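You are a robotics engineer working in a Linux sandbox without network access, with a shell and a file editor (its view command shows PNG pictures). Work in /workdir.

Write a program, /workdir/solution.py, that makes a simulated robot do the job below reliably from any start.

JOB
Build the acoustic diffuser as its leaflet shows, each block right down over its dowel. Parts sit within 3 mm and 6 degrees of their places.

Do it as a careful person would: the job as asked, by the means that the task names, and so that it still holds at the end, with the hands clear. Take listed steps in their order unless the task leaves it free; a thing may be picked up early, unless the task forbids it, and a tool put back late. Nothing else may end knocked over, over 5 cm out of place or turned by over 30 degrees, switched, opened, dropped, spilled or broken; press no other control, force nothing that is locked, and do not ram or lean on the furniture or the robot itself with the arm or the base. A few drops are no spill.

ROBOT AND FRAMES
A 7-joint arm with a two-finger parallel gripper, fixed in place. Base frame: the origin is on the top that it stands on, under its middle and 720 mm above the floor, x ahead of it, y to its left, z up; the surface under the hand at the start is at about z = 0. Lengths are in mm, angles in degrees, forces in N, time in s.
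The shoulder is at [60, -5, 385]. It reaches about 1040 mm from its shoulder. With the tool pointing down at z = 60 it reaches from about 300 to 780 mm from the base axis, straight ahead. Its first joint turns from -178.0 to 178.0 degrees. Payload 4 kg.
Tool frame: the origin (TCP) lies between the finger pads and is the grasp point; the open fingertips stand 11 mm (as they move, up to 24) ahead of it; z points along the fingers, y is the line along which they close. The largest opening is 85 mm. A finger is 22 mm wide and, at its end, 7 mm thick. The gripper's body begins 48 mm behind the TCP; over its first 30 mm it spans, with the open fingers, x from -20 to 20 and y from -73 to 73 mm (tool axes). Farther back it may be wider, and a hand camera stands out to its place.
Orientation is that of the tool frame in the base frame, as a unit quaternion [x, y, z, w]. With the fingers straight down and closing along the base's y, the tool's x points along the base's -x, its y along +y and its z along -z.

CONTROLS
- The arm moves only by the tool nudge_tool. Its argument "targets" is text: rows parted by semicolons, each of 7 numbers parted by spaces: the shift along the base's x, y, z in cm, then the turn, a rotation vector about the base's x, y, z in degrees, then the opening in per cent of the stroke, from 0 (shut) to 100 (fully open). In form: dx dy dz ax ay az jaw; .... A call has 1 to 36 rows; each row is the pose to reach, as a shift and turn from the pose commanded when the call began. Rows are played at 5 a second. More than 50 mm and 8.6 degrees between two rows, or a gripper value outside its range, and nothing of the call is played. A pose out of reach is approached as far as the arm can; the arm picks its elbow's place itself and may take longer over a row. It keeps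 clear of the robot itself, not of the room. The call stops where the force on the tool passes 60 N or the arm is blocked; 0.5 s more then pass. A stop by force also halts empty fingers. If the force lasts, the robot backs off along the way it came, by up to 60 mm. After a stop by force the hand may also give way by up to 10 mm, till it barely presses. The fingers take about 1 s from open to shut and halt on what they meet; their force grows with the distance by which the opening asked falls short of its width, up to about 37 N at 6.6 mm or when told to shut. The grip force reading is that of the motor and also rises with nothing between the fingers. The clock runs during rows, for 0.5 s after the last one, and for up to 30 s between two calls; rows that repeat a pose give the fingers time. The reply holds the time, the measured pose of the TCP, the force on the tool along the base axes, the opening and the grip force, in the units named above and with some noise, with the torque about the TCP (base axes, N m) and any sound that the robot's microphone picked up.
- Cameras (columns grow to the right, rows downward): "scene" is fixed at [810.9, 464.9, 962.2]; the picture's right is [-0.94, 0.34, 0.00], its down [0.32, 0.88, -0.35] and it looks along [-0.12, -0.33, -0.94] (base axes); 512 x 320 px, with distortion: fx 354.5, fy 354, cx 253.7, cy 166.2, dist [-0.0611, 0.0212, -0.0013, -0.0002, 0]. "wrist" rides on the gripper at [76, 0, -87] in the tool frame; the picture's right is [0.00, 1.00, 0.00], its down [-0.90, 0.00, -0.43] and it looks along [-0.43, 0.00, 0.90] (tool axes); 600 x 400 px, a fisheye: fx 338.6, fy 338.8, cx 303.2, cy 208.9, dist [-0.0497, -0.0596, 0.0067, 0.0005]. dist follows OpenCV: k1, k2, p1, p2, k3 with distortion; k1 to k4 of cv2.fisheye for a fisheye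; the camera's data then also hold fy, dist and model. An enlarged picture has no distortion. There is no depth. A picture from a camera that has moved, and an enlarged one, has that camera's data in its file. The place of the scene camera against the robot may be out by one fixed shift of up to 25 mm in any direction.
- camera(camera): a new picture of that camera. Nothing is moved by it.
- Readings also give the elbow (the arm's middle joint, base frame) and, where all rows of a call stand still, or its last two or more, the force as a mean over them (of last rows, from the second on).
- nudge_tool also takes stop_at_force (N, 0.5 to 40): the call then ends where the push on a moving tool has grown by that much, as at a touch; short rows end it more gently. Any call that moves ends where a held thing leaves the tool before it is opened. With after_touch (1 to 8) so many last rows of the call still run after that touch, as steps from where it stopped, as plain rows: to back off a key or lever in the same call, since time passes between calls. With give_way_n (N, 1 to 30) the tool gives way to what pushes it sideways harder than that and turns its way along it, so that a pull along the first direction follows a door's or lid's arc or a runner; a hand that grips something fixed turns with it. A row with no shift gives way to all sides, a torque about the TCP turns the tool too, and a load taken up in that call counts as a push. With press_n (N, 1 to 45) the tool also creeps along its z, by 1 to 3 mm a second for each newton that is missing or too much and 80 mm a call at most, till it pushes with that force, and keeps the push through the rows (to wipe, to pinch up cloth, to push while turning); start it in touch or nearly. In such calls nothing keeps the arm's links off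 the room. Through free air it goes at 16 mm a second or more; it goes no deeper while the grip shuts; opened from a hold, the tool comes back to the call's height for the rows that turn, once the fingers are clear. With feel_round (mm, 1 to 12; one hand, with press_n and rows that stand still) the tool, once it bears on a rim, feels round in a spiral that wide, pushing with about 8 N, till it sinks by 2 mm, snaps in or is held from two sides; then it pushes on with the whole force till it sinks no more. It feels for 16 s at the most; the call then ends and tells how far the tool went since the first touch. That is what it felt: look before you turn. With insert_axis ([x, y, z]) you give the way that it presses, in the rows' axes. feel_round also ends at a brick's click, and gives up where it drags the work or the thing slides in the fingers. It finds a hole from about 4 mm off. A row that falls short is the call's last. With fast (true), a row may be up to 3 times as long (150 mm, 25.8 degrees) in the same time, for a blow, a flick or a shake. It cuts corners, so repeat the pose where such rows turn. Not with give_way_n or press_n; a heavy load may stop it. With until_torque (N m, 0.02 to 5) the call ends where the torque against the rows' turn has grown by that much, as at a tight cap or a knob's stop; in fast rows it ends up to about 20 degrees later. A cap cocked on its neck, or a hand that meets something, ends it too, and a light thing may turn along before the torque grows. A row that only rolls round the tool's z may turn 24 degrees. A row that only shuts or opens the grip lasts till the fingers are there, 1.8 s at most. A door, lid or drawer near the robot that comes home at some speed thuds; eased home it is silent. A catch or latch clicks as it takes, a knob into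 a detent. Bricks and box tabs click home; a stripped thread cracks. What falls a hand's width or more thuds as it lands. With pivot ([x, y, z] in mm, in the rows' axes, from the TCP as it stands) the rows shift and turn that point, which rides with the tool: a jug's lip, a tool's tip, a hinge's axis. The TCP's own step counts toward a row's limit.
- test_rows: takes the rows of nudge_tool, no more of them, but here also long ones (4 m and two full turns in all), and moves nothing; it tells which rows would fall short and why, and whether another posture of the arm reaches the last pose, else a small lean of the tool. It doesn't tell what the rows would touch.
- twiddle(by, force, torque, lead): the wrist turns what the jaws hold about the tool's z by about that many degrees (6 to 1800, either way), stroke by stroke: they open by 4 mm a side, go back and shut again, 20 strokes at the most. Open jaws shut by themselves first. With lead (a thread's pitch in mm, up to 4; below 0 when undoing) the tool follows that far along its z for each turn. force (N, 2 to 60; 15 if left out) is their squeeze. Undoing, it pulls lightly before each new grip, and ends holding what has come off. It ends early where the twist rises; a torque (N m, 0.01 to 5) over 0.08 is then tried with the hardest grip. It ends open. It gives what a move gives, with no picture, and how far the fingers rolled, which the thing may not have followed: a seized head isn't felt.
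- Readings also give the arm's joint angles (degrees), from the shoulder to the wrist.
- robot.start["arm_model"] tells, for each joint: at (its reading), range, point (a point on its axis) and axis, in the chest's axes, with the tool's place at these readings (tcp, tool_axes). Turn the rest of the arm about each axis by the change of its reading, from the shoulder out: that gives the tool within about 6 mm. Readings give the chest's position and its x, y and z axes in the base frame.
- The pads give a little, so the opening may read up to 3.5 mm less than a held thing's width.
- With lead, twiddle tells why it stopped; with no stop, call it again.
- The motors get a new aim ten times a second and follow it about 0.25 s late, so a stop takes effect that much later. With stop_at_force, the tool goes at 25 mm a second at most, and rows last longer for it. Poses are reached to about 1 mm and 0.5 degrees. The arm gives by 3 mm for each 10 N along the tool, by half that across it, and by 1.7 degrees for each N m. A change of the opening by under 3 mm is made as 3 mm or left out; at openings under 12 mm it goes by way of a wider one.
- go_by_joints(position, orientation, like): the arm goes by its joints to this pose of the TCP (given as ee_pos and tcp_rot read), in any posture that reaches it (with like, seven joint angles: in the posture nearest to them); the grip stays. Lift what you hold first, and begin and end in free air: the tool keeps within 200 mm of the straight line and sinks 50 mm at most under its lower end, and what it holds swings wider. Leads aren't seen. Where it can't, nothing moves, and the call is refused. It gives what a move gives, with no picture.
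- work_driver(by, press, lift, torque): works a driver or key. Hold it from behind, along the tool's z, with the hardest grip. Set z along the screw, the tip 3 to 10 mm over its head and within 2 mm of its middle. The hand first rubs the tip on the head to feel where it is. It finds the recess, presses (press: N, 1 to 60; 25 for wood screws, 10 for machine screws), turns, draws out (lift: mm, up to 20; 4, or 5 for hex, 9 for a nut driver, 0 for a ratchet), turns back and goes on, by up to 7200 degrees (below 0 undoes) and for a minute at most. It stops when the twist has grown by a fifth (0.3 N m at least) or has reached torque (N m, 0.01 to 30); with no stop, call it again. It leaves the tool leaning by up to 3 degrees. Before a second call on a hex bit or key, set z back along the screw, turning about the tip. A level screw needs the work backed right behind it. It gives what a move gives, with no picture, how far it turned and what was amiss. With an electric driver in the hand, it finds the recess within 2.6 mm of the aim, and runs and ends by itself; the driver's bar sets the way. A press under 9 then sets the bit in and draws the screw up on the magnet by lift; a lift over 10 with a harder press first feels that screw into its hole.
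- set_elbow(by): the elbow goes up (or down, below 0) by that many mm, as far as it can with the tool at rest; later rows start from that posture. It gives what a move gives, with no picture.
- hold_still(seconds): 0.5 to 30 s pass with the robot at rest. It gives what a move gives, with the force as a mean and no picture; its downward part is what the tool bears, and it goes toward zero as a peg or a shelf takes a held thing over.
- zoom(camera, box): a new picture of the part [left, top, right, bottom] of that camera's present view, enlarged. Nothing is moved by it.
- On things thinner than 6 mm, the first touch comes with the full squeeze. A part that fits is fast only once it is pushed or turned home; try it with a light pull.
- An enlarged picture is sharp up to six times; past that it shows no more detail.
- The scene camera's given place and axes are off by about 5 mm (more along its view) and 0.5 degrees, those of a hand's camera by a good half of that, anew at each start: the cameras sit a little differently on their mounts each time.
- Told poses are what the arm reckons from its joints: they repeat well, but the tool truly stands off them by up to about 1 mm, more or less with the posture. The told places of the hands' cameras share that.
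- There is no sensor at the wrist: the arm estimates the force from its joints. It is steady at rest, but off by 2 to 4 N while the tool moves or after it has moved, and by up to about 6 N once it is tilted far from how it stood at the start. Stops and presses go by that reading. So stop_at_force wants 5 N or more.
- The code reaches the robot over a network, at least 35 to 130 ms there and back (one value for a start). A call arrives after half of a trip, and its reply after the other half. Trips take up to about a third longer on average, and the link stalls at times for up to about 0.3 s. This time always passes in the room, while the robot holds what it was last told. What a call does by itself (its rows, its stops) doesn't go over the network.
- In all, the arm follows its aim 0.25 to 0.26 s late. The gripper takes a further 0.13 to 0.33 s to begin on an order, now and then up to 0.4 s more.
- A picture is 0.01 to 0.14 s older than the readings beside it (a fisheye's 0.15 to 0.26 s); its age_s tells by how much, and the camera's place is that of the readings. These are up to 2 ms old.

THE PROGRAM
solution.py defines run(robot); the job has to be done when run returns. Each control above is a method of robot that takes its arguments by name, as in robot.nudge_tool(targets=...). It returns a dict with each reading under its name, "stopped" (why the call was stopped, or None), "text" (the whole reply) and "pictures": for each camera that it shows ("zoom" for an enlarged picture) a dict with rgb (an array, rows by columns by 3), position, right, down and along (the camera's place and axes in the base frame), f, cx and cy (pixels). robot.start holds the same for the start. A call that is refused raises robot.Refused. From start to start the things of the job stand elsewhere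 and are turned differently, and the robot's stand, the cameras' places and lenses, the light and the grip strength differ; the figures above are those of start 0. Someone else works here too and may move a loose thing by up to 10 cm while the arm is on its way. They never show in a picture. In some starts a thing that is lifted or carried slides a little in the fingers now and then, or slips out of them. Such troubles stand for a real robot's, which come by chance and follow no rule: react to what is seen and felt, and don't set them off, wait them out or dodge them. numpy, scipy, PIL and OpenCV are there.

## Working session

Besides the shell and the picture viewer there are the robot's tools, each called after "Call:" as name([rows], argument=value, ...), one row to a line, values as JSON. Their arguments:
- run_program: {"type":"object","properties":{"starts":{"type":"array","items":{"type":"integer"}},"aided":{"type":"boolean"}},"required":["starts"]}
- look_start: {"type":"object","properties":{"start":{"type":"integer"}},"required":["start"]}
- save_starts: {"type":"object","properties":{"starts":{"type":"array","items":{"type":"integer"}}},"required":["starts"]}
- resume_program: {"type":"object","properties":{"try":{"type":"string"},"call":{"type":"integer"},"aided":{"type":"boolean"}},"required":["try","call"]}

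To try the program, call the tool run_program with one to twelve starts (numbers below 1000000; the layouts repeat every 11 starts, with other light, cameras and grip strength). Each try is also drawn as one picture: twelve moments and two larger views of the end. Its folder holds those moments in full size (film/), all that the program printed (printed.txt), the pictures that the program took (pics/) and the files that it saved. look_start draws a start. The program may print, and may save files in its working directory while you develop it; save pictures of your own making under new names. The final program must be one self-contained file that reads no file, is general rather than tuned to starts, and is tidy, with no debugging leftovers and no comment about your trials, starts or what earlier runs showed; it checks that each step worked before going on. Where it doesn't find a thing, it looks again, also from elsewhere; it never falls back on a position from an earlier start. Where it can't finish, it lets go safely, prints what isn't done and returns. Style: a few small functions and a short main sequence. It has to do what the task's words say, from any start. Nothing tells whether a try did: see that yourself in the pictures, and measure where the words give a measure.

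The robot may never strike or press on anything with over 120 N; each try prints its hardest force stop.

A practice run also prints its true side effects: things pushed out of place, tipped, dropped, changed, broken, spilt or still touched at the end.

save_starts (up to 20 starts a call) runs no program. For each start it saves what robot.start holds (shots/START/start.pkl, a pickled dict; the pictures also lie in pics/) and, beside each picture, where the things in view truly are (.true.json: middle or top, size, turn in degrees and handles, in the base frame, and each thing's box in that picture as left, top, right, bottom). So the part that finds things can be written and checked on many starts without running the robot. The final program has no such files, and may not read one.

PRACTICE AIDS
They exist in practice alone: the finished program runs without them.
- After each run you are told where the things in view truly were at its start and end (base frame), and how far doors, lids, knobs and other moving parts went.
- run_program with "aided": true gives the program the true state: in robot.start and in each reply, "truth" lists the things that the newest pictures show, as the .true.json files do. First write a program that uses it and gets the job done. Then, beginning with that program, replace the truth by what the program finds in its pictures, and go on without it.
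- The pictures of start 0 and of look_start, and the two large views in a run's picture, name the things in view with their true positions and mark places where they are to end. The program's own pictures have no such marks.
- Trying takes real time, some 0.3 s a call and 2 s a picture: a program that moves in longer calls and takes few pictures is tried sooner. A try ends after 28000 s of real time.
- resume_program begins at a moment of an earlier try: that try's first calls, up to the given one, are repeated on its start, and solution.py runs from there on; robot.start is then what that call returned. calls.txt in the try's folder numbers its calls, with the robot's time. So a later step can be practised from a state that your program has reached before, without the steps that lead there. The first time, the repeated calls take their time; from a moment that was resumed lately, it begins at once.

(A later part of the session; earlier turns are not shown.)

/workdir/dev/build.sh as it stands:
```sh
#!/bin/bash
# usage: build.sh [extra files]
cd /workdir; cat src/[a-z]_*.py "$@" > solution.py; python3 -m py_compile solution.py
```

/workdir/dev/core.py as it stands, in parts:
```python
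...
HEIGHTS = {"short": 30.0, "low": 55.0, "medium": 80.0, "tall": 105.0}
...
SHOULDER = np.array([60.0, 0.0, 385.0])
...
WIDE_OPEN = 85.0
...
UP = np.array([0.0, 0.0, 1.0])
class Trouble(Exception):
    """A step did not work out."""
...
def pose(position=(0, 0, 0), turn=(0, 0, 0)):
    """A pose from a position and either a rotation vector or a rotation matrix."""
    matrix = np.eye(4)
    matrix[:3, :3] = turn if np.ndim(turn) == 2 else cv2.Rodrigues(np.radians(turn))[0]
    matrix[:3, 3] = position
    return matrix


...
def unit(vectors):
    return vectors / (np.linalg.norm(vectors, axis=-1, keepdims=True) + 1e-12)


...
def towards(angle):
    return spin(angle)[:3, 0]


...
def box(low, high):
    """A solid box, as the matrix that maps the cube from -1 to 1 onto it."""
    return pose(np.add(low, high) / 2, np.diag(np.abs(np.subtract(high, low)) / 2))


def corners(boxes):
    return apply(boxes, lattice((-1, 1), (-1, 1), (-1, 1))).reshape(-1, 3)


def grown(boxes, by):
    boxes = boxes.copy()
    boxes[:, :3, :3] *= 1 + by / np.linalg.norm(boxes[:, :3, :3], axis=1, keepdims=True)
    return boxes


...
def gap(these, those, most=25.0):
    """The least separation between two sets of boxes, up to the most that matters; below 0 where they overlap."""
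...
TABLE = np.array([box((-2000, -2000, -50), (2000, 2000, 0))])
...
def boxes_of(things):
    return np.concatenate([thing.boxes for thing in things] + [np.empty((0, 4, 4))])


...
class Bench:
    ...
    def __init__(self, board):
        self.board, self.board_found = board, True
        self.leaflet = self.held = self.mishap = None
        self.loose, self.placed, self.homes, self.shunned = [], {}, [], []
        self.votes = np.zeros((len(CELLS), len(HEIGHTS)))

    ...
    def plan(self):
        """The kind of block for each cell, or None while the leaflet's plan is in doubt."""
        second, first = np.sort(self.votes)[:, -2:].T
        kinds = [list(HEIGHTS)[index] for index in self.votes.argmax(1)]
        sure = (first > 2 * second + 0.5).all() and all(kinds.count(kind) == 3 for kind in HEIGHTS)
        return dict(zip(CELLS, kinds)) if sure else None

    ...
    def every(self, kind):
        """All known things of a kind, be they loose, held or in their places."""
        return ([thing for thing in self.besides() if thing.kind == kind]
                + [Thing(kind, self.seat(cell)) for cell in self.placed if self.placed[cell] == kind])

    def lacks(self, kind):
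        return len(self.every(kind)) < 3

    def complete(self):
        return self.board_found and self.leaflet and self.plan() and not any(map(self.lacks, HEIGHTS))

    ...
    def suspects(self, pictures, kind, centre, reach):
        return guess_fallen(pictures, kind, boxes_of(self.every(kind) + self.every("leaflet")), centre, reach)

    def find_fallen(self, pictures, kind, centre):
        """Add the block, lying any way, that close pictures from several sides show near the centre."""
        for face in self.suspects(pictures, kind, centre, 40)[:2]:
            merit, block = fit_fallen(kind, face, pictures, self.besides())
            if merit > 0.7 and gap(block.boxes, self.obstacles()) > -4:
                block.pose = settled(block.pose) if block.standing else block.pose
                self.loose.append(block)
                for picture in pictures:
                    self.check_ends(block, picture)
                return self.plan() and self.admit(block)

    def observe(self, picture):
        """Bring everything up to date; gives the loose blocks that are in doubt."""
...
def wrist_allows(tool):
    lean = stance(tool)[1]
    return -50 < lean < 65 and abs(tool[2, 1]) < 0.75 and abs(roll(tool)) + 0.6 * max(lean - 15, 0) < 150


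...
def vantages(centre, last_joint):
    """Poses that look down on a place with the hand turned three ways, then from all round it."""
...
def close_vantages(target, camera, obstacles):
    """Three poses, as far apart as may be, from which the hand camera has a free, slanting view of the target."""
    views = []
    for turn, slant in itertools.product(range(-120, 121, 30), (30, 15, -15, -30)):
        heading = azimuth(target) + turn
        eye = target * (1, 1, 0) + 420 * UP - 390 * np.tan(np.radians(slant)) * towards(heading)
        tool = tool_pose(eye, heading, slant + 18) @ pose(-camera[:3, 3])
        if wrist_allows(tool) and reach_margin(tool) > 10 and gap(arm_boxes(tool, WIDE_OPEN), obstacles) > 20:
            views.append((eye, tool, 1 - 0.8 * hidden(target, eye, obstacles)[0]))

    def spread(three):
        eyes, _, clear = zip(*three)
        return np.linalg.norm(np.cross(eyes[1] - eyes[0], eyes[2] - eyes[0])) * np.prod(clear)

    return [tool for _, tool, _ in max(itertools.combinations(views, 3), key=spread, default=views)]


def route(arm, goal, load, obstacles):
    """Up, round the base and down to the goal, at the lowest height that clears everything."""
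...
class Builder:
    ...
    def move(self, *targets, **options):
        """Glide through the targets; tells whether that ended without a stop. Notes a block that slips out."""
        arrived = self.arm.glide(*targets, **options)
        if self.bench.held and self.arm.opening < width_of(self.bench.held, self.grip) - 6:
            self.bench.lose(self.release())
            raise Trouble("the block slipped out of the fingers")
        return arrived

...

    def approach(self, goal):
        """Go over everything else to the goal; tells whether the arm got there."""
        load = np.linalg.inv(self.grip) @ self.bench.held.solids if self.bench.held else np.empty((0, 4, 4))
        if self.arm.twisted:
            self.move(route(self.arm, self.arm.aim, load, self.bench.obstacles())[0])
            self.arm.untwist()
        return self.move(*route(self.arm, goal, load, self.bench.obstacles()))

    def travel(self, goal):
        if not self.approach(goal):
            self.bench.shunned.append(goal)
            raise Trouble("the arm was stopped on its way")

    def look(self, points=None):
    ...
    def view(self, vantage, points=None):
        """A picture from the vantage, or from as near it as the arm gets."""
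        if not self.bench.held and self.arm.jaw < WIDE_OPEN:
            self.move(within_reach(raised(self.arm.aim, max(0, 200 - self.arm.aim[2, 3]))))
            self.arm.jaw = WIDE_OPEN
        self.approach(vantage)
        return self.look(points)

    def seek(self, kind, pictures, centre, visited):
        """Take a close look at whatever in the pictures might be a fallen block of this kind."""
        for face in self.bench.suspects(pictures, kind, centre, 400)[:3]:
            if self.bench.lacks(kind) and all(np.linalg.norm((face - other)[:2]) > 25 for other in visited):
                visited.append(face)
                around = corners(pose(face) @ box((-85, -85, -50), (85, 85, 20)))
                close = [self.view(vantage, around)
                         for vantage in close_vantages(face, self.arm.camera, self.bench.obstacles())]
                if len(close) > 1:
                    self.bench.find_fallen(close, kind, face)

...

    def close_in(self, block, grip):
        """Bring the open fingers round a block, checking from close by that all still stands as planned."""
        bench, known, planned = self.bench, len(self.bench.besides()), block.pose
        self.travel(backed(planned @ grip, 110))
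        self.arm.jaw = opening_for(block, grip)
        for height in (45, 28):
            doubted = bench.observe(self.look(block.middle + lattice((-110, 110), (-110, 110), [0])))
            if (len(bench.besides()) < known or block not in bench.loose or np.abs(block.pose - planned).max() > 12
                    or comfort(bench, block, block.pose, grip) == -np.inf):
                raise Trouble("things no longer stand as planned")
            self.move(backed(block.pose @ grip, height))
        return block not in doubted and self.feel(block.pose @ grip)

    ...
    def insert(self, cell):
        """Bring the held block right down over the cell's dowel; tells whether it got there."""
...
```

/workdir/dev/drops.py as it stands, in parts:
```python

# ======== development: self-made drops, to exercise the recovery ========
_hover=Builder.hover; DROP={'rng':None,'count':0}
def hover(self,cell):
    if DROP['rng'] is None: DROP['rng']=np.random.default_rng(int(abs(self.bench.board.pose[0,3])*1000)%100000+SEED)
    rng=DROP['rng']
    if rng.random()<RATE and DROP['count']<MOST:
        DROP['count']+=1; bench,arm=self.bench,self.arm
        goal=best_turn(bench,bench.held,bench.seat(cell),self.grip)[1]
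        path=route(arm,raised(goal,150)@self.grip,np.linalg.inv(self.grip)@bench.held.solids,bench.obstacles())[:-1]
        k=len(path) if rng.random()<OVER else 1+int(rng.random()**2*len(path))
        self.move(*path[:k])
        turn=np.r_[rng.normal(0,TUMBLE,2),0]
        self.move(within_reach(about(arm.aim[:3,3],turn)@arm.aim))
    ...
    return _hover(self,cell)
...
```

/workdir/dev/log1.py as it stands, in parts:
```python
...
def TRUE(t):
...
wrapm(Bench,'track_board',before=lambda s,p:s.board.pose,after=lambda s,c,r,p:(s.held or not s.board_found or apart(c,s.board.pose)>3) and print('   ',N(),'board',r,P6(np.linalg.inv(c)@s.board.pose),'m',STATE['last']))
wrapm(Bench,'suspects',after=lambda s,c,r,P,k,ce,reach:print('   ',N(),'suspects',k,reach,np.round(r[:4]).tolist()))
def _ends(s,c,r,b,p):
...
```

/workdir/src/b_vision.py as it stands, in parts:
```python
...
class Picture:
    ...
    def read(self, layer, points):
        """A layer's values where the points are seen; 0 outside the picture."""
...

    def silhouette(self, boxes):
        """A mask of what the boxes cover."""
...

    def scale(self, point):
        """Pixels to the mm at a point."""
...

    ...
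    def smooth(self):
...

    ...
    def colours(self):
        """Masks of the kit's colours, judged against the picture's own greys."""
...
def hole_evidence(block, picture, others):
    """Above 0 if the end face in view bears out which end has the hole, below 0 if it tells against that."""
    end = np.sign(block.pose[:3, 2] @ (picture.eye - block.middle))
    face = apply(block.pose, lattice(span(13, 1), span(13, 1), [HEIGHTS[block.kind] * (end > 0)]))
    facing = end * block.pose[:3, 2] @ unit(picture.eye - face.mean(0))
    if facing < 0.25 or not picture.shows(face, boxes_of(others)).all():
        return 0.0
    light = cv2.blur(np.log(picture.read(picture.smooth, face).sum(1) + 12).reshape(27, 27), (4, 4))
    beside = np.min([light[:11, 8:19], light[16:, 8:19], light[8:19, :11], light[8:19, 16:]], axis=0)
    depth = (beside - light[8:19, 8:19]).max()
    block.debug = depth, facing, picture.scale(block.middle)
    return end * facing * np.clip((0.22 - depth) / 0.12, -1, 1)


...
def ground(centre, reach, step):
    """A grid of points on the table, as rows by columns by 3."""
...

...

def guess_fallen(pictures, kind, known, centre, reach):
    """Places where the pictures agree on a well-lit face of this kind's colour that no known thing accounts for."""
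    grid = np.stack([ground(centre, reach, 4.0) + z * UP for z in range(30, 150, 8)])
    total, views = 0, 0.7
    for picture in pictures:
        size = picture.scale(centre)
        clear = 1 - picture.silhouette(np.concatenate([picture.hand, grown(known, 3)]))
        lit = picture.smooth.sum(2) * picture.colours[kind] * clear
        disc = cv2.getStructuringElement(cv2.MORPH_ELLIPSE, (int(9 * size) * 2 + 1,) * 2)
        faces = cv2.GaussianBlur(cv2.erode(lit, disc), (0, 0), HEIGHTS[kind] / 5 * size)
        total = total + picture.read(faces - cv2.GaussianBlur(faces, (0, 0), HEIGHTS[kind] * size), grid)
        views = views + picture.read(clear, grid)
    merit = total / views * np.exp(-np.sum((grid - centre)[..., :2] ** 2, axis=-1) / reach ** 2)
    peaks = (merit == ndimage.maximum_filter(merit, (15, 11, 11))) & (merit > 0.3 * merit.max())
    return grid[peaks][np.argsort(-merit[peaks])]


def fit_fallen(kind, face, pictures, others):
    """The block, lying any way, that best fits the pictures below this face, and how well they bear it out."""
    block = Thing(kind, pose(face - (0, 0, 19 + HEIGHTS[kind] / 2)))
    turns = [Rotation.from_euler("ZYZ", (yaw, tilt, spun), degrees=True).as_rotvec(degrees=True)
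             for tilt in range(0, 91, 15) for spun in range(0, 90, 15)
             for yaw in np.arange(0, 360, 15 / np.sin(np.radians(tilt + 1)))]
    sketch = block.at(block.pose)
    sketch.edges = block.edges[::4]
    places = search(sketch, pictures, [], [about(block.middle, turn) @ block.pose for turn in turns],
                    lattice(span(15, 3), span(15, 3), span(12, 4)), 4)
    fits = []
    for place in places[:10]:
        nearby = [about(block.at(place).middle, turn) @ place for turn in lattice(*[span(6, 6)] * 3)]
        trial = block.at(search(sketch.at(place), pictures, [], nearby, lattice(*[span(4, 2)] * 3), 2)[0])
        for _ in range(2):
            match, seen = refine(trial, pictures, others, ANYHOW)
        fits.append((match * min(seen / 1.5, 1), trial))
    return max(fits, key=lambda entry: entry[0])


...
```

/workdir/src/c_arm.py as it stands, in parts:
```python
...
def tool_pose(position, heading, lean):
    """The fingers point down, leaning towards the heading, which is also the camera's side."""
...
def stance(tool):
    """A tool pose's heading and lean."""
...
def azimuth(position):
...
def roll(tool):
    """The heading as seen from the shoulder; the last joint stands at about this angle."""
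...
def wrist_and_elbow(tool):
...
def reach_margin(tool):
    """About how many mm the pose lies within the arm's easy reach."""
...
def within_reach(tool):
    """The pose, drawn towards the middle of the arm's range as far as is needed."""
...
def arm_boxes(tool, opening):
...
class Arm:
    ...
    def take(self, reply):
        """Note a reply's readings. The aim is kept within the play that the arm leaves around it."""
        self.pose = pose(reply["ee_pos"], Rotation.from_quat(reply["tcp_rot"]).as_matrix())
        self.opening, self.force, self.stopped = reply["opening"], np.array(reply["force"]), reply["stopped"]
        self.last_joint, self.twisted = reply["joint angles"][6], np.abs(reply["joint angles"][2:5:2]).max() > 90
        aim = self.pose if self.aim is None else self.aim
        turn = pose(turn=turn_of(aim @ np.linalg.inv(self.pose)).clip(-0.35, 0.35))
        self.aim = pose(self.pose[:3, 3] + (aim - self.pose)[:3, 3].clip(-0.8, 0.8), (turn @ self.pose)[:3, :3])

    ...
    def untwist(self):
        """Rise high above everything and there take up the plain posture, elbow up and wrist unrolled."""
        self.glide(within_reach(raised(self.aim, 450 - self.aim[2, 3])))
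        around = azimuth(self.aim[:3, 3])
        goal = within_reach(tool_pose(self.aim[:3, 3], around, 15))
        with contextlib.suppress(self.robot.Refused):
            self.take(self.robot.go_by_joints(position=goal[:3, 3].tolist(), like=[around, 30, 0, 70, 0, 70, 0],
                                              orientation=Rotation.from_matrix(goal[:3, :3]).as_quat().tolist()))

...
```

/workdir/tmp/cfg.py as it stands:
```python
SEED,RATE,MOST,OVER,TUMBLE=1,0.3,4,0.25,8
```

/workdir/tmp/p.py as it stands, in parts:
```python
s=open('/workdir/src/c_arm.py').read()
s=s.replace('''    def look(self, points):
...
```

```bash
cd /workdir && python3 - <<'EOF'
def sub(f,a,b):
    s=open(f).read(); assert s.count(a)==1,(f,a,s.count(a)); open(f,'w').write(s.replace(a,b))
def between(f,a,b,new):
    s=open(f).read(); i=s.index(a); j=s.index(b,i); open(f,'w').write(s[:i]+new+s[j:])
between('src/b_vision.py','def guess_fallen','def fit_fallen','''def guess_fallen(pictures, kind, known, lookalike, centre, reach):
    """Places where the pictures agree on a well-lit face of this kind's colour that no known thing accounts for.

    In front of the boxes that look alike, only a face that is brighter than they are counts.
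    """
    centre, total, views = centre * (1, 1, 0), 0, 0.7
    grid = np.stack([ground(centre, reach, 4.0) + z * UP for z in range(30, 150, 8)])
    for picture in pictures:
        size = picture.scale(centre)
        clear = 1 - picture.silhouette(np.concatenate([picture.hand, grown(known, 3)]))
        lit = picture.smooth.sum(2) * picture.colours[kind] * clear
        hole, core = (cv2.getStructuringElement(cv2.MORPH_ELLIPSE, (int(mm * size) | 1,) * 2) for mm in (13, 18))
        lit = np.where(picture.silhouette(grown(lookalike, 3)), 0.7 * lit, cv2.morphologyEx(lit, cv2.MORPH_CLOSE, hole))
        faces = cv2.GaussianBlur(cv2.erode(lit, core), (0, 0), HEIGHTS[kind] / 5 * size)
        total = total + picture.read(faces - cv2.GaussianBlur(faces, (0, 0), HEIGHTS[kind] * size), grid)
        views = views + picture.read(clear, grid)
    merit = total / views * np.exp(-np.sum(((grid - centre) / (reach, reach, 220)) ** 2, axis=-1))
    peaks = (merit == ndimage.maximum_filter(merit, (15, 11, 11))) & (merit > 0.3 * merit.max())
    return grid[peaks][np.argsort(-merit[peaks])]


''')
sub('src/b_vision.py','return end * facing * np.clip((0.22 - depth) / 0.12, -1, 1)','return end * (facing ** 2 if depth < 0.18 else -3 * min(depth, 0.5))')
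sub('src/d_bench.py','''        return guess_fallen(pictures, kind, boxes_of(self.every(kind) + self.every("leaflet")), centre, reach)
''','''        """Where a lost block may lie; the likeliest places that were searched least come first."""
        known, lookalike = self.every(kind) + self.every("leaflet"), self.every("board") if kind == "short" else []
        faces = guess_fallen(pictures, kind, boxes_of(known), boxes_of(lookalike), centre, reach)[:6]
        return sorted(faces, key=lambda face: sum(np.linalg.norm((face - old)[:2]) < 25 for old in self.searched))[:2]
''')
sub('src/d_bench.py','''        for face in self.suspects(pictures, kind, centre, 40)[:2]:''','''        for face in self.suspects(pictures, kind, centre, 40):''')
sub('src/d_bench.py','''        self.loose, self.placed, self.homes, self.shunned = [], {}, [], []''','''        self.placed, self.loose, self.homes, self.shunned, self.searched = {}, [], [], [], []''')
between('src/f_skills.py','    def approach','    def travel','''    def approach(self, goal):
        """Go over everything else to the goal, with a fresh posture if need be; tells whether the arm got there."""
        arm, held, obstacles = self.arm, self.bench.held, self.bench.obstacles()
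        load = np.linalg.inv(self.grip) @ held.solids if held else np.empty((0, 4, 4))
        if (held or not arm.twisted) and self.move(*route(arm, goal, load, obstacles)):
            return True
        if not arm.twisted:
            return False
        self.move(route(arm, arm.aim, load, obstacles)[0])
        arm.untwist()
        return self.move(*route(arm, goal, load, obstacles))

''')
between('src/f_skills.py','    def seek','    def close_in','''    def seek(self, kind, pictures, centre):
        """Take a close look at whatever in the pictures might be a fallen block of this kind."""
        bench = self.bench
        for face in bench.suspects(pictures, kind, centre, 400):
            vantage_points = close_vantages(face, self.arm.camera, bench.obstacles())
            if bench.lacks(kind) and len(vantage_points) > 1:
                around = corners(pose(face) @ box((-85, -85, -50), (85, 85, 20)))
                bench.find_fallen([self.view(vantage, around) for vantage in vantage_points], kind, face)
            bench.searched.append(face)

    def survey(self):
        """Look from one place after another until everything is accounted for."""
        bench, pictures = self.bench, []
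        centre = bench.board.middle if bench.mishap is None else bench.mishap
        for vantage in vantages(centre, self.arm.last_joint):
            if bench.complete():
                bench.searched = []
                break
            pictures.append(self.view(vantage))
            bench.observe(pictures[-1])
            if len(pictures) % 4 == 3 and (len(pictures) > 3 or bench.mishap is not None):
                for kind in filter(bench.lacks, HEIGHTS):
                    self.seek(kind, pictures, centre)
        bench.mishap = None
        if not (bench.board_found and bench.leaflet and bench.plan()):
            raise Trouble("the board or the leaflet's plan was not found")

''')
sub('src/c_arm.py','''        self.last_joint, self.twisted = reply["joint angles"][6], np.abs(reply["joint angles"][2:5:2]).max() > 90
''','''        _, _, upper_arm, _, forearm, wrist, self.last_joint = reply["joint angles"]
        self.twisted = abs(upper_arm) > 90 or abs(forearm) > 90 or wrist < -10
''')
sub('src/c_arm.py','''        goal = within_reach(tool_pose(self.aim[:3, 3], around, 15))
''','''        goal = tool_pose(SHOULDER * (1, 1, 0) + 480 * towards(around) + 450 * UP, around, 15)
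''')
sub('src/e_plan.py','''        if wrist_allows(tool) and reach_margin(tool) > 10 and gap(arm_boxes(tool, WIDE_OPEN), obstacles) > 20:
''','''        bent = (unit(np.subtract(*wrist_and_elbow(tool))) - tool[:3, 2]) @ towards(azimuth(target)) > 0.15
        if bent and wrist_allows(tool) and reach_margin(tool) > 10 and gap(arm_boxes(tool, WIDE_OPEN), obstacles) > 20:
''')
sub('dev/log1.py',"np.round(r[:4]).tolist()","np.round(r).tolist()")
EOF
cat src/[a-z]_*.py > dev/core.py
cat > tmp/t17.py <<'EOF'
import sys; sys.path.insert(0,'dev')
from ev import *
cam=pose((76,0,-87))
for r in (250,350,450,550,650,750,850,950):
    t=np.array([60+r,0,30.]); V=close_vantages(t,cam,TABLE)
    E=[(v@cam)[:3,3] for v in V]
    print(r,[(int(roll(v)),int(round(stance(v)[1]))) for v in V],'area %.0f'%(np.linalg.norm(np.cross(E[1]-E[0],E[2]-E[0]))/2) if len(V)==3 else '')
EOF
python3 tmp/t17.py
```

```text
250 [(-87, -12), (0, -12), (87, -12)] area 65861
350 [(-97, -12), (0, -12), (97, -12)] area 65861
450 [(-103, -12), (0, -12), (103, -12)] area 65861
550 [(-106, -12), (0, 3), (106, -12)] area 42331
650 [(-78, 48), (-28, 3), (78, 48)] area 39601
750 [(-75, 48), (-68, 33), (75, 48)] area 11765
850 [(-34, 33), (0, 33), (34, 33)] area 732
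950 [(-37, 48), (0, 33), (37, 48)] area 10189
```

```bash
cd /workdir && python3 - <<'EOF'
def sub(f,a,b):
    s=open(f).read(); assert s.count(a)==1,(f,a,s.count(a)); open(f,'w').write(s.replace(a,b))
sub('src/e_plan.py','''    for turn, slant in itertools.product(range(-120, 121, 30), (30, 15, -15, -30)):
''','''    for turn, (slant, lean) in itertools.product(range(-120, 121, 30), ((42, 48), (30, 36), (15, 28), (-15, 3), (-30, -12))):
''')
sub('src/e_plan.py','tool_pose(eye, heading, slant + 18)','tool_pose(eye, heading, lean)')
EOF
cat src/[a-z]_*.py > dev/core.py; python3 tmp/t17.py
```

```text
250 [(-87, -12), (0, -12), (87, -12)] area 65861
350 [(-97, -12), (0, -12), (97, -12)] area 65861
450 [(-103, -12), (0, -12), (103, -12)] area 65861
550 [(-85, 36), (0, 3), (85, 36)] area 42331
650 [(-91, 48), (-28, 3), (91, 48)] area 80918
750 [(-86, 48), (-69, 28), (86, 48)] area 37506
850 [(-40, 36), (-35, 28), (40, 36)] area 11765
950 [(-38, 36), (0, 28), (38, 36)] area 10189
```

```bash
cd /workdir && dev/build.sh dev/log1.py dev/drops.py tmp/cfg.py
```

```text
(no output)
```

Call:
run_program(starts=[14,22,25,27,28,29], aided=true)

```text
start 14: the program ran to its end; ended at 1541 s after 844 calls; force stops 0; side effects: none; picture: runs/017_start14/film.png
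truly, at the start (base frame, mm): diffuser board middle [637.0, 147.0, 17.0], turned 134.0 degrees; short diffuser block middle [764.0, 202.0, 15.0], turned 156.0 degrees; short diffuser block middle [733.0, 293.0, 15.0], turned -34.0 degrees; short diffuser block middle [841.0, 121.0, 15.0], turned 163.0 degrees; low diffuser block middle [747.0, 429.0, 28.0], turned 126.0 degrees; low diffuser block middle [734.0, 30.0, 28.0], turned 89.0 degrees; low diffuser block middle [455.0, 204.0, 28.0], turned 158.0 degrees; medium diffuser block middle [542.0, 284.0, 40.0], turned 137.0 degrees; medium diffuser block middle [786.0, -25.0, 40.0], turned 142.0 degrees; medium diffuser block middle [506.0, 239.0, 40.0], turned 138.0 degrees; tall diffuser block middle [673.0, -18.0, 53.0], turned 166.0 degrees; tall diffuser block middle [389.0, 275.0, 53.0], turned 116.0 degrees; tall diffuser block middle [725.0, -87.0, 53.0], turned 124.0 degrees; diffuser leaflet middle [466.0, -40.0, 133.0], turned 137.0 degrees
truly, at the end (base frame, mm): diffuser board middle [637.0, 147.0, 17.0], turned 134.0 degrees; short diffuser block middle [590.0, 184.0, 35.0], turned 136.0 degrees; short diffuser block middle [617.0, 101.0, 35.0], turned 134.0 degrees; short diffuser block middle [700.0, 127.0, 35.0], turned -136.0 degrees; low diffuser block middle [562.0, 157.0, 48.0], turned 134.0 degrees; low diffuser block middle [645.0, 128.0, 48.0], turned -46.0 degrees; low diffuser block middle [645.0, 183.0, 48.0], turned 137.0 degrees; medium diffuser block middle [673.0, 155.0, 60.0], turned -46.0 degrees; medium diffuser block middle [644.0, 73.0, 60.0], turned 134.0 degrees; medium diffuser block middle [617.0, 156.0, 60.0], turned 136.0 degrees; tall diffuser block middle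 [618.0, 211.0, 73.0], turned -136.0 degrees; tall diffuser block middle [672.0, 100.0, 73.0], turned 134.0 degrees; tall diffuser block middle [590.0, 128.0, 73.0], turned -46.0 degrees; diffuser leaflet middle [466.0, -42.0, 133.0], turned 137.0 degrees

start 22: the program ran to its end; ended at 709 s after 379 calls; force stops 0; side effects: none; picture: runs/017_start22/film.png
truly, at the start (base frame, mm): diffuser board middle [737.0, 255.0, 17.0], turned 134.0 degrees; short diffuser block middle [821.0, 116.0, 15.0], turned 118.0 degrees; short diffuser block middle [535.0, 276.0, 15.0], turned -139.0 degrees; short diffuser block middle [846.0, 48.0, 15.0], turned 115.0 degrees; low diffuser block middle [637.0, 366.0, 28.0], turned 48.0 degrees; low diffuser block middle [704.0, 109.0, 28.0], turned 151.0 degrees; low diffuser block middle [468.0, 324.0, 28.0], turned 148.0 degrees; medium diffuser block middle [491.0, 190.0, 40.0], turned -54.0 degrees; medium diffuser block middle [782.0, -31.0, 40.0], turned -92.0 degrees; medium diffuser block middle [373.0, 168.0, 40.0], turned 22.0 degrees; tall diffuser block middle [615.0, 52.0, 53.0], turned 159.0 degrees; tall diffuser block middle [355.0, 248.0, 53.0], turned -175.0 degrees; tall diffuser block middle [704.0, -57.0, 53.0], turned 148.0 degrees; red jumper plug middle [387.0, 461.0, 7.0], turned 135.0 degrees; red jumper plug middle [362.0, 486.0, 7.0], turned 135.0 degrees; white jumper plug middle [420.0, 428.0, 7.0], turned 135.0 degrees
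truly, at the end (base frame, mm): diffuser board middle [737.0, 255.0, 17.0], turned 134.0 degrees; short diffuser block middle [801.0, 235.0, 35.0], turned 134.0 degrees; short diffuser block middle [717.0, 208.0, 35.0], turned -135.0 degrees; short diffuser block middle [691.0, 291.0, 35.0], turned 134.0 degrees; low diffuser block middle [746.0, 235.0, 48.0], turned -136.0 degrees; low diffuser block middle [746.0, 290.0, 48.0], turned 134.0 degrees; low diffuser block middle [663.0, 264.0, 48.0], turned 134.0 degrees; medium diffuser block middle [718.0, 263.0, 60.0], turned -46.0 degrees; medium diffuser block middle [745.0, 180.0, 60.0], turned -46.0 degrees; medium diffuser block middle [774.0, 262.0, 60.0], turned 44.0 degrees; tall diffuser block middle [690.0, 236.0, 73.0], turned -136.0 degrees; tall diffuser block middle [773.0, 207.0, 73.0], turned -136.0 degrees; tall diffuser block middle [719.0, 318.0, 73.0], turned -136.0 degrees

start 25: the program ran to its end; ended at 1023 s after 528 calls; force stops 0; side effects: none; picture: runs/017_start25/film.png
truly, at the start (base frame, mm): diffuser board middle [637.0, 147.0, 17.0], turned 134.0 degrees; short diffuser block middle [764.0, 202.0, 15.0], turned 156.0 degrees; short diffuser block middle [733.0, 293.0, 15.0], turned -34.0 degrees; short diffuser block middle [841.0, 121.0, 15.0], turned 163.0 degrees; low diffuser block middle [747.0, 429.0, 28.0], turned 126.0 degrees; low diffuser block middle [734.0, 30.0, 28.0], turned 89.0 degrees; low diffuser block middle [455.0, 204.0, 28.0], turned 158.0 degrees; medium diffuser block middle [542.0, 284.0, 40.0], turned 137.0 degrees; medium diffuser block middle [786.0, -25.0, 40.0], turned 142.0 degrees; medium diffuser block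 middle [506.0, 239.0, 40.0], turned 138.0 degrees; tall diffuser block middle [673.0, -18.0, 53.0], turned 166.0 degrees; tall diffuser block middle [389.0, 275.0, 53.0], turned 116.0 degrees; tall diffuser block middle [725.0, -87.0, 53.0], turned 124.0 degrees; white jumper plug middle [445.0, 403.0, 7.0], turned 135.0 degrees; white jumper lead middle [351.0, 334.0, 3.0]; white jumper plug middle [420.0, 428.0, 7.0], turned 135.0 degrees
truly, at the end (base frame, mm): diffuser board middle [637.0, 147.0, 17.0], turned 134.0 degrees; short diffuser block middle [590.0, 184.0, 35.0], turned 135.0 degrees; short diffuser block middle [617.0, 101.0, 35.0], turned 135.0 degrees; short diffuser block middle [700.0, 128.0, 35.0], turned -135.0 degrees; low diffuser block middle [562.0, 156.0, 48.0], turned 134.0 degrees; low diffuser block middle [645.0, 128.0, 48.0], turned 135.0 degrees; low diffuser block middle [645.0, 183.0, 48.0], turned 135.0 degrees; medium diffuser block middle [673.0, 155.0, 60.0], turned -46.0 degrees; medium diffuser block middle [617.0, 156.0, 60.0], turned -45.0 degrees; medium diffuser block middle [644.0, 73.0, 60.0], turned 45.0 degrees; tall diffuser block middle [590.0, 128.0, 73.0], turned -135.0 degrees; tall diffuser block middle [618.0, 211.0, 73.0], turned 134.0 degrees; tall diffuser block middle [672.0, 100.0, 73.0], turned 135.0 degrees; diffuser leaflet middle [465.0, -42.0, 133.0], turned 137.0 degrees

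start 27: the program ran to its end; ended at 1016 s after 504 calls; force stops 0; side effects: none; picture: runs/017_start27/film.png
truly, at the start (base frame, mm): diffuser board middle [669.0, -359.0, 17.0], turned -89.0 degrees; short diffuser block middle [595.0, -501.0, 15.0], turned 101.0 degrees; short diffuser block middle [632.0, -129.0, 15.0], turned 166.0 degrees; short diffuser block middle [676.0, -518.0, 15.0], turned 92.0 degrees; low diffuser block middle [491.0, -224.0, 28.0], turned 97.0 degrees; low diffuser block middle [429.0, -426.0, 28.0], turned 110.0 degrees; low diffuser block middle [569.0, -83.0, 28.0], turned 92.0 degrees; medium diffuser block middle [591.0, -210.0, 40.0], turned 114.0 degrees; medium diffuser block middle [553.0, -572.0, 40.0], turned 4.0 degrees; medium diffuser block middle [461.0, -328.0, 40.0], turned 28.0 degrees; tall diffuser block middle [478.0, -496.0, 53.0], turned 102.0 degrees; tall diffuser block middle [466.0, -74.0, 53.0], turned -108.0 degrees; tall diffuser block middle [437.0, -603.0, 53.0], turned 129.0 degrees; diffuser leaflet middle [269.0, -397.0, 133.0], turned 87.0 degrees; white jumper lead middle [485.0, -12.0, 3.0]
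truly, at the end (base frame, mm): diffuser board middle [669.0, -359.0, 17.0], turned -89.0 degrees; short diffuser block middle [716.0, -339.0, 35.0], turned -179.0 degrees; short diffuser block middle [637.0, -301.0, 35.0], turned 0.0 degrees; short diffuser block middle [678.0, -417.0, 35.0], turned 91.0 degrees; low diffuser block middle [639.0, -378.0, 48.0], turned 90.0 degrees; low diffuser block middle [717.0, -417.0, 48.0], turned 0.0 degrees; low diffuser block middle [677.0, -339.0, 48.0], turned 1.0 degrees; medium diffuser block middle [678.0, -378.0, 60.0], turned -179.0 degrees; medium diffuser block middle [638.0, -340.0, 60.0], turned 90.0 degrees; medium diffuser block middle [716.0, -299.0, 60.0], turned 90.0 degrees; tall diffuser block middle [677.0, -300.0, 73.0], turned -180.0 degrees; tall diffuser block middle [717.0, -378.0, 73.0], turned 1.0 degrees; tall diffuser block middle [639.0, -417.0, 73.0], turned -179.0 degrees

start 28: the program ran to its end; ended at 750 s after 363 calls; force stops 0; side effects: sky low2 on the floor; picture: runs/017_start28/film.png
truly, at the start (base frame, mm): diffuser board middle [636.0, 178.0, 17.0], turned 50.0 degrees; short diffuser block middle [532.0, 362.0, 15.0], turned -163.0 degrees; short diffuser block middle [406.0, 315.0, 15.0], turned -112.0 degrees; short diffuser block middle [616.0, 376.0, 15.0], turned -142.0 degrees; low diffuser block middle [355.0, 75.0, 28.0], turned -112.0 degrees; low diffuser block middle [679.0, 333.0, 28.0], turned -126.0 degrees; low diffuser block middle [418.0, 26.0, 28.0], turned -168.0 degrees; medium diffuser block middle [421.0, 227.0, 40.0], turned -129.0 degrees; medium diffuser block middle [774.0, 378.0, 40.0], turned 70.0 degrees;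 medium diffuser block middle [531.0, 50.0, 40.0], turned 148.0 degrees; tall diffuser block middle [740.0, 286.0, 53.0], turned -129.0 degrees; tall diffuser block middle [484.0, -35.0, 53.0], turned 48.0 degrees; tall diffuser block middle [775.0, 239.0, 53.0], turned -140.0 degrees; white jumper lead middle [373.0, -73.0, 3.0]; voice chain chart middle [328.0, -441.0, 133.0], turned -135.0 degrees; red jumper lead middle [315.0, -131.0, 3.0]
truly, at the end (base frame, mm): diffuser board middle [636.0, 178.0, 17.0], turned 50.0 degrees; short diffuser block middle [588.0, 193.0, 35.0], turned -131.0 degrees; short diffuser block middle [668.0, 227.0, 35.0], turned -130.0 degrees; short diffuser block middle [622.0, 113.0, 35.0], turned 49.0 degrees; low diffuser block middle [672.0, 172.0, 48.0], turned -130.0 degrees; low diffuser block middle [1025.0, 1113.0, -701.0], turned 140.0 degrees; low diffuser block middle [617.0, 168.0, 48.0], turned -130.0 degrees; medium diffuser block middle [421.0, 227.0, 40.0], turned -129.0 degrees; medium diffuser block middle [794.0, 377.0, 40.0], turned 77.0 degrees; medium diffuser block middle [531.0, 50.0, 40.0], turned 148.0 degrees; tall diffuser block middle [740.0, 286.0, 53.0], turned -129.0 degrees; tall diffuser block middle [484.0, -35.0, 53.0], turned 48.0 degrees; tall diffuser block middle [775.0, 239.0, 53.0], turned -140.0 degrees; diffuser leaflet middle [775.0, 24.0, 133.0], turned -137.0 degrees

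start 29: the program ran to its end; ended at 1387 s after 631 calls; force stops 0; side effects: none; picture: runs/017_start29/film.png
truly, at the start (base frame, mm): diffuser board middle [612.0, 119.0, 17.0], turned 151.0 degrees; short diffuser block middle [797.0, 230.0, 15.0], turned 150.0 degrees; short diffuser block middle [596.0, 354.0, 15.0], turned -38.0 degrees; short diffuser block middle [801.0, -24.0, 15.0], turned -10.0 degrees; low diffuser block middle [514.0, 344.0, 28.0], turned -129.0 degrees; low diffuser block middle [759.0, 29.0, 28.0], turned 65.0 degrees; low diffuser block middle [453.0, 310.0, 28.0], turned 128.0 degrees; medium diffuser block middle [677.0, 277.0, 40.0], turned 159.0 degrees; medium diffuser block middle [736.0, -113.0, 40.0], turned 98.0 degrees; medium diffuser block middle [479.0, 212.0, 40.0], turned -70.0 degrees; tall diffuser block middle [649.0, -77.0, 53.0], turned 126.0 degrees; tall diffuser block middle [414.0, 254.0, 53.0], turned -10.0 degrees; tall diffuser block middle [702.0, -15.0, 53.0], turned -175.0 degrees; diffuser leaflet middle [424.0, -54.0, 133.0], turned 135.0 degrees
truly, at the end (base frame, mm): diffuser board middle [612.0, 119.0, 17.0], turned 151.0 degrees; short diffuser block middle [679.0, 119.0, 35.0], turned 152.0 degrees; short diffuser block middle [607.0, 69.0, 35.0], turned -119.0 degrees; short diffuser block middle [557.0, 140.0, 35.0], turned 61.0 degrees; low diffuser block middle [610.0, 156.0, 48.0], turned 152.0 degrees; low diffuser block middle [626.0, 103.0, 48.0], turned 152.0 degrees; low diffuser block middle [539.0, 106.0, 48.0], turned -29.0 degrees; medium diffuser block middle [642.0, 50.0, 60.0], turned 152.0 degrees; medium diffuser block middle [592.0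, 122.0, 60.0], turned 61.0 degrees; medium diffuser block middle [645.0, 137.0, 60.0], turned 152.0 degrees; tall diffuser block middle [576.0, 175.0, 73.0], turned 151.0 degrees; tall diffuser block middle [660.0, 85.0, 73.0], turned -28.0 degrees; tall diffuser block middle [573.0, 88.0, 73.0], turned -119.0 degrees; diffuser leaflet middle [424.0, -54.0, 133.0], turned 135.0 degrees
```

```bash
cd /workdir; cat > dev/sum.sh <<'EOF'
#!/bin/bash
# brief log
for r in "$@"; do echo "== $r"; grep -v "align err\|board True\|hold True\|feel\|admit True\|INSERT\|suspects\|thud\|held thing left\|^    \[12 \|gone \[\] new \[\] moved \[\]\|PICK.*truetilt 0$\|slipped\|SURVEY\|^    -> \|SET_DOWN\|board False.* m \[[0-9. ]* 0\.[01 ]*[0-9]*\]$\|approach True\|ends.*faith [0-9.]*  err\|MAKE_WAY\|TRUE tilted" runs/$r/log.txt | sed 's/ err \[[^]]*\] truetilt/ tt/; s/ grip \[[^]]*\]//' | cut -c1-${W:-170} | awk '/PLACED/{p++; next} {if(p) print "  ..placed x" p; p=0; print} END{if(p) print "  ..placed x" p}'; done
EOF
dev/sum.sh 017_start14 017_start28
```

```text
== 017_start14
[22 38s] *** DROP short [707.63 271.41 184.19] [ 4.66 -1.24  0.  ] 2 7
    [40 73s] fallen m 0.80 short(705.8,365.4,20.2/105 tilt 89) tt 90
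  ..placed x2
[75 132s] PICK short(706.6,364.5,20.2/121 tilt 89) lean -29 roll 109 blean 60 tt 90
[90 168s] LEFT short(793.2,276.2,15.0/-9 tilt 0)
  ..placed x1
[117 206s] *** DROP low [731.88  30.22 202.58] [14.86 -8.88  0.  ] 1 8
    [125 219s] gone [] new [] moved ['medium(789.6,-28.1,39.4/-46 tilt 0) by 6', 'low(741.0,431.5,27.5/36 tilt 0) by 6'] doubted []
[134 241s] UNTWIST [-42.9, 61.6, 1.1, 42.0, 133.7, -93.4, -68.6]
    [138 257s] fallen m 0.74 low(804.9,45.2,19.2/84 tilt 90) tt 90
    [138 257s] ends low(804.9,45.2,19.2/84 tilt 90) depth/facing/scale [1.12 0.41 1.92] faith 1.50 FLIP tt 90
    [140 272s] gone [] new [] moved ['low(745.6,429.3,27.3/36 tilt 0) by 5'] doubted []
  ..placed x2
[196 360s] LEFT medium(642.5,358.0,40.0/32 tilt 0)
[196 360s] PICK low(804.5,45.1,18.4/131 tilt 90) lean 15 roll 14 blean 105 tt 90
[211 386s] LEFT low(840.5,121.6,19.0/9 tilt 90)
[211 386s] PICK low(840.5,121.6,19.0/9 tilt 90) lean 15 roll 0 blean 105 tt 90
[226 411s] LEFT low(840.5,121.6,19.0/9 tilt 90)
[226 411s] PICK low(840.5,121.6,19.0/9 tilt 90) lean 15 roll 0 blean 105 tt 90
[241 436s] LEFT low(840.5,121.6,19.0/9 tilt 90)
[241 436s] PICK low(840.5,121.6,19.0/9 tilt 90) lean 15 roll 0 blean 105 tt 90
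[256 461s] LEFT low(840.5,121.6,19.0/9 tilt 90)
[256 461s] PICK low(840.5,121.6,19.0/9 tilt 90) lean 15 roll 0 blean 105 tt 90
[271 485s] LEFT low(840.5,121.6,19.0/9 tilt 90)
[271 485s] PICK low(840.5,121.6,19.0/9 tilt 90) lean 15 roll 0 blean 105 tt 90
[286 510s] LEFT low(840.5,121.6,19.0/9 tilt 90)
[286 510s] PICK low(840.5,121.6,19.0/9 tilt 90) lean 15 roll 0 blean 105 tt 90
[301 537s] LEFT low(840.5,121.6,19.0/9 tilt 90)
[301 537s] PICK low(840.5,121.6,19.0/9 tilt 90) lean 15 roll 0 blean 105 tt 90
[316 562s] LEFT low(840.5,121.6,19.0/9 tilt 90)
[316 562s] PICK low(840.5,121.6,19.0/9 tilt 90) lean 15 roll 0 blean 105 tt 90
[331 587s] LEFT low(840.5,121.6,19.0/9 tilt 90)
[331 587s] PICK low(840.5,121.6,19.0/9 tilt 90) lean 15 roll 0 blean 105 tt 90
[346 613s] LEFT low(754.4,316.9,19.0/25 tilt 90)
[346 613s] PICK low(754.4,316.9,19.0/25 tilt 90) lean 15 roll 0 blean 105 tt 90
[361 638s] LEFT low(840.5,121.6,19.0/9 tilt 90)
[361 638s] PICK low(840.5,121.6,19.0/9 tilt 90) lean 15 roll 0 blean 105 tt 90
[376 662s] LEFT low(840.5,121.6,19.0/9 tilt 90)
[376 662s] PICK low(840.5,121.6,19.0/9 tilt 90) lean 15 roll 0 blean 105 tt 90
[391 687s] LEFT low(840.5,121.6,19.0/9 tilt 90)
[391 687s] PICK low(840.5,121.6,19.0/9 tilt 90) lean 15 roll 0 blean 105 tt 90
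[406 712s] LEFT low(840.5,121.6,19.0/9 tilt 90)
[406 712s] PICK low(840.5,121.6,19.0/9 tilt 90) lean 15 roll 0 blean 105 tt 90
[421 736s] LEFT low(840.5,121.6,19.0/9 tilt 90)
[421 736s] PICK low(840.5,121.6,19.0/9 tilt 90) lean 15 roll 0 blean 105 tt 90
[436 760s] LEFT low(840.5,121.6,19.0/9 tilt 90)
[436 760s] PICK low(840.5,121.6,19.0/9 tilt 90) lean 15 roll 0 blean 105 tt 90
[451 785s] LEFT low(840.5,121.6,19.0/9 tilt 90)
[451 785s] PICK low(840.5,121.6,19.0/9 tilt 90) lean 15 roll 0 blean 105 tt 90
[466 808s] LEFT low(840.5,121.6,19.0/9 tilt 90)
[466 808s] PICK low(840.5,121.6,19.0/9 tilt 90) lean 15 roll 0 blean 105 tt 90
    [490 853s] fallen m 0.78 low(833.2,46.9,19.9/-61 tilt 90) tt 90
    [490 853s] ends low(833.2,46.9,19.9/-61 tilt 90) depth/facing/scale [1.39 0.51 1.92] faith 1.50 FLIP tt 90
[490 853s] PICK low(833.2,46.9,19.9/-61 tilt 90) lean 45 roll -65 blean 90 tt 90
[505 894s] LEFT low(840.5,121.6,19.0/39 tilt 90)
[505 894s] PICK low(840.5,121.6,19.0/53 tilt 90) lean -45 roll 119 blean 45 tt 90
[520 926s] LEFT low(793.2,276.2,27.5/21 tilt 0)
[521 927s] UNTWIST [19.7, 55.1, -1.1, 84.6, 0.0, -4.9, 0.9]
  ..placed x3
[599 1046s] *** DROP medium [637.68 198.1  247.77] [-4.37  1.6   0.  ] 6 8
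    [617 1081s] fallen m 0.87 medium(571.0,320.8,19.3/18 tilt 90) tt 90
    [617 1081s] ends medium(571.0,320.8,19.3/18 tilt 90) depth/facing/scale [0.35 0.4  2.45] faith 1.04 FLIP tt 90
[617 1081s] PICK medium(571.0,320.8,19.3/101 tilt 90) lean -30 roll 75 blean 60 tt 90
[632 1120s] LEFT medium(642.5,358.0,40.0/32 tilt 0)
[633 1121s] UNTWIST [22.5, 54.9, -12.4, 115.1, -4.7, -48.8, 12.9]
[645 1144s] *** DROP medium [672.36 155.87 254.8 ] [ 8.29 -6.67  0.  ] 9 9
    [663 1177s] fallen m 0.96 medium(827.6,215.6,19.8/28 tilt 90) tt 90
    [663 1177s] ends medium(827.6,215.6,19.8/28 tilt 90) depth/facing/scale [-0.02  0.33  1.68] faith 0.11 FLIP tt 90
[663 1177s] PICK medium(827.6,215.6,19.8/9 tilt 90) lean 15 roll -6 blean 90 tt 90
[678 1216s] LEFT medium(539.3,285.1,19.0/31 tilt 90)
[678 1216s] PICK medium(539.3,285.1,19.0/45 tilt 90) lean -30 roll 89 blean 60 tt 90
[693 1248s] LEFT medium(642.5,358.0,40.0/32 tilt 0)
[694 1250s] UNTWIST [22.8, 57.1, -12.0, 116.5, -3.4, -55.5, 11.9]
  ..placed x1
    [741 1342s] fallen m 0.89 tall(323.8,240.2,20.5/-148 tilt 90) tt 90
  ..placed x2
[788 1438s] PICK tall(323.8,240.2,20.5/32 tilt 90) lean -0 roll 7 blean -90 tt 90
[803 1469s] LEFT tall(565.7,353.4,19.0/-28 tilt 90)
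[803 1469s] PICK tall(565.7,353.4,19.0/-28 tilt 90) lean 45 roll 0 blean -45 tt 90
[818 1498s] LEFT tall(385.6,276.0,52.5/40 tilt 0)
  ..placed x1
END cpu 291
== 017_start28
  ..placed x5
[118 200s] *** DROP low [664.92 303.   211.9 ] [-1.43  4.57  0.  ] 10 27
    [128 218s] gone [] new [] moved ['medium(793.5,376.8,38.3/-14 tilt 0) by 20'] doubted []
    [136 235s] fallen m 0.21 low(910.1,642.6,134.1/45 tilt 90) tt 0
    [142 253s] fallen m 0.28 low(811.9,723.0,116.7/12 tilt 73) tt 0
    [154 285s] fallen m 0.29 low(976.4,645.9,57.0/5 tilt 67) tt 0
    [168 320s] fallen m 0.27 low(984.9,557.4,83.4/49 tilt 53) tt 0
[174 339s] TROUBLE in advance: no low block is to be seen
    [194 379s] fallen m 0.24 low(941.4,532.2,108.8/117 tilt 52) tt 0
[207 418s] UNTWIST [-22.9, 51.8, -94.7, 111.0, 50.5, 52.9, 4.6]
    [223 449s] fallen m 0.17 low(714.4,497.7,93.1/-135 tilt 78) tt 0
[223 449s] TROUBLE in advance: no low block is to be seen
[269 549s] TROUBLE in advance: no low block is to be seen
    [289 588s] fallen m 0.25 low(948.2,531.6,104.4/127 tilt 52) tt 0
[315 647s] TROUBLE in advance: no low block is to be seen
    [335 687s] fallen m 0.25 low(945.5,536.5,104.8/125 tilt 52) tt 0
[361 746s] TROUBLE in advance: no low block is to be seen
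Not done, 7 blocks are not set: no low block is to be seen.
END cpu 167
```

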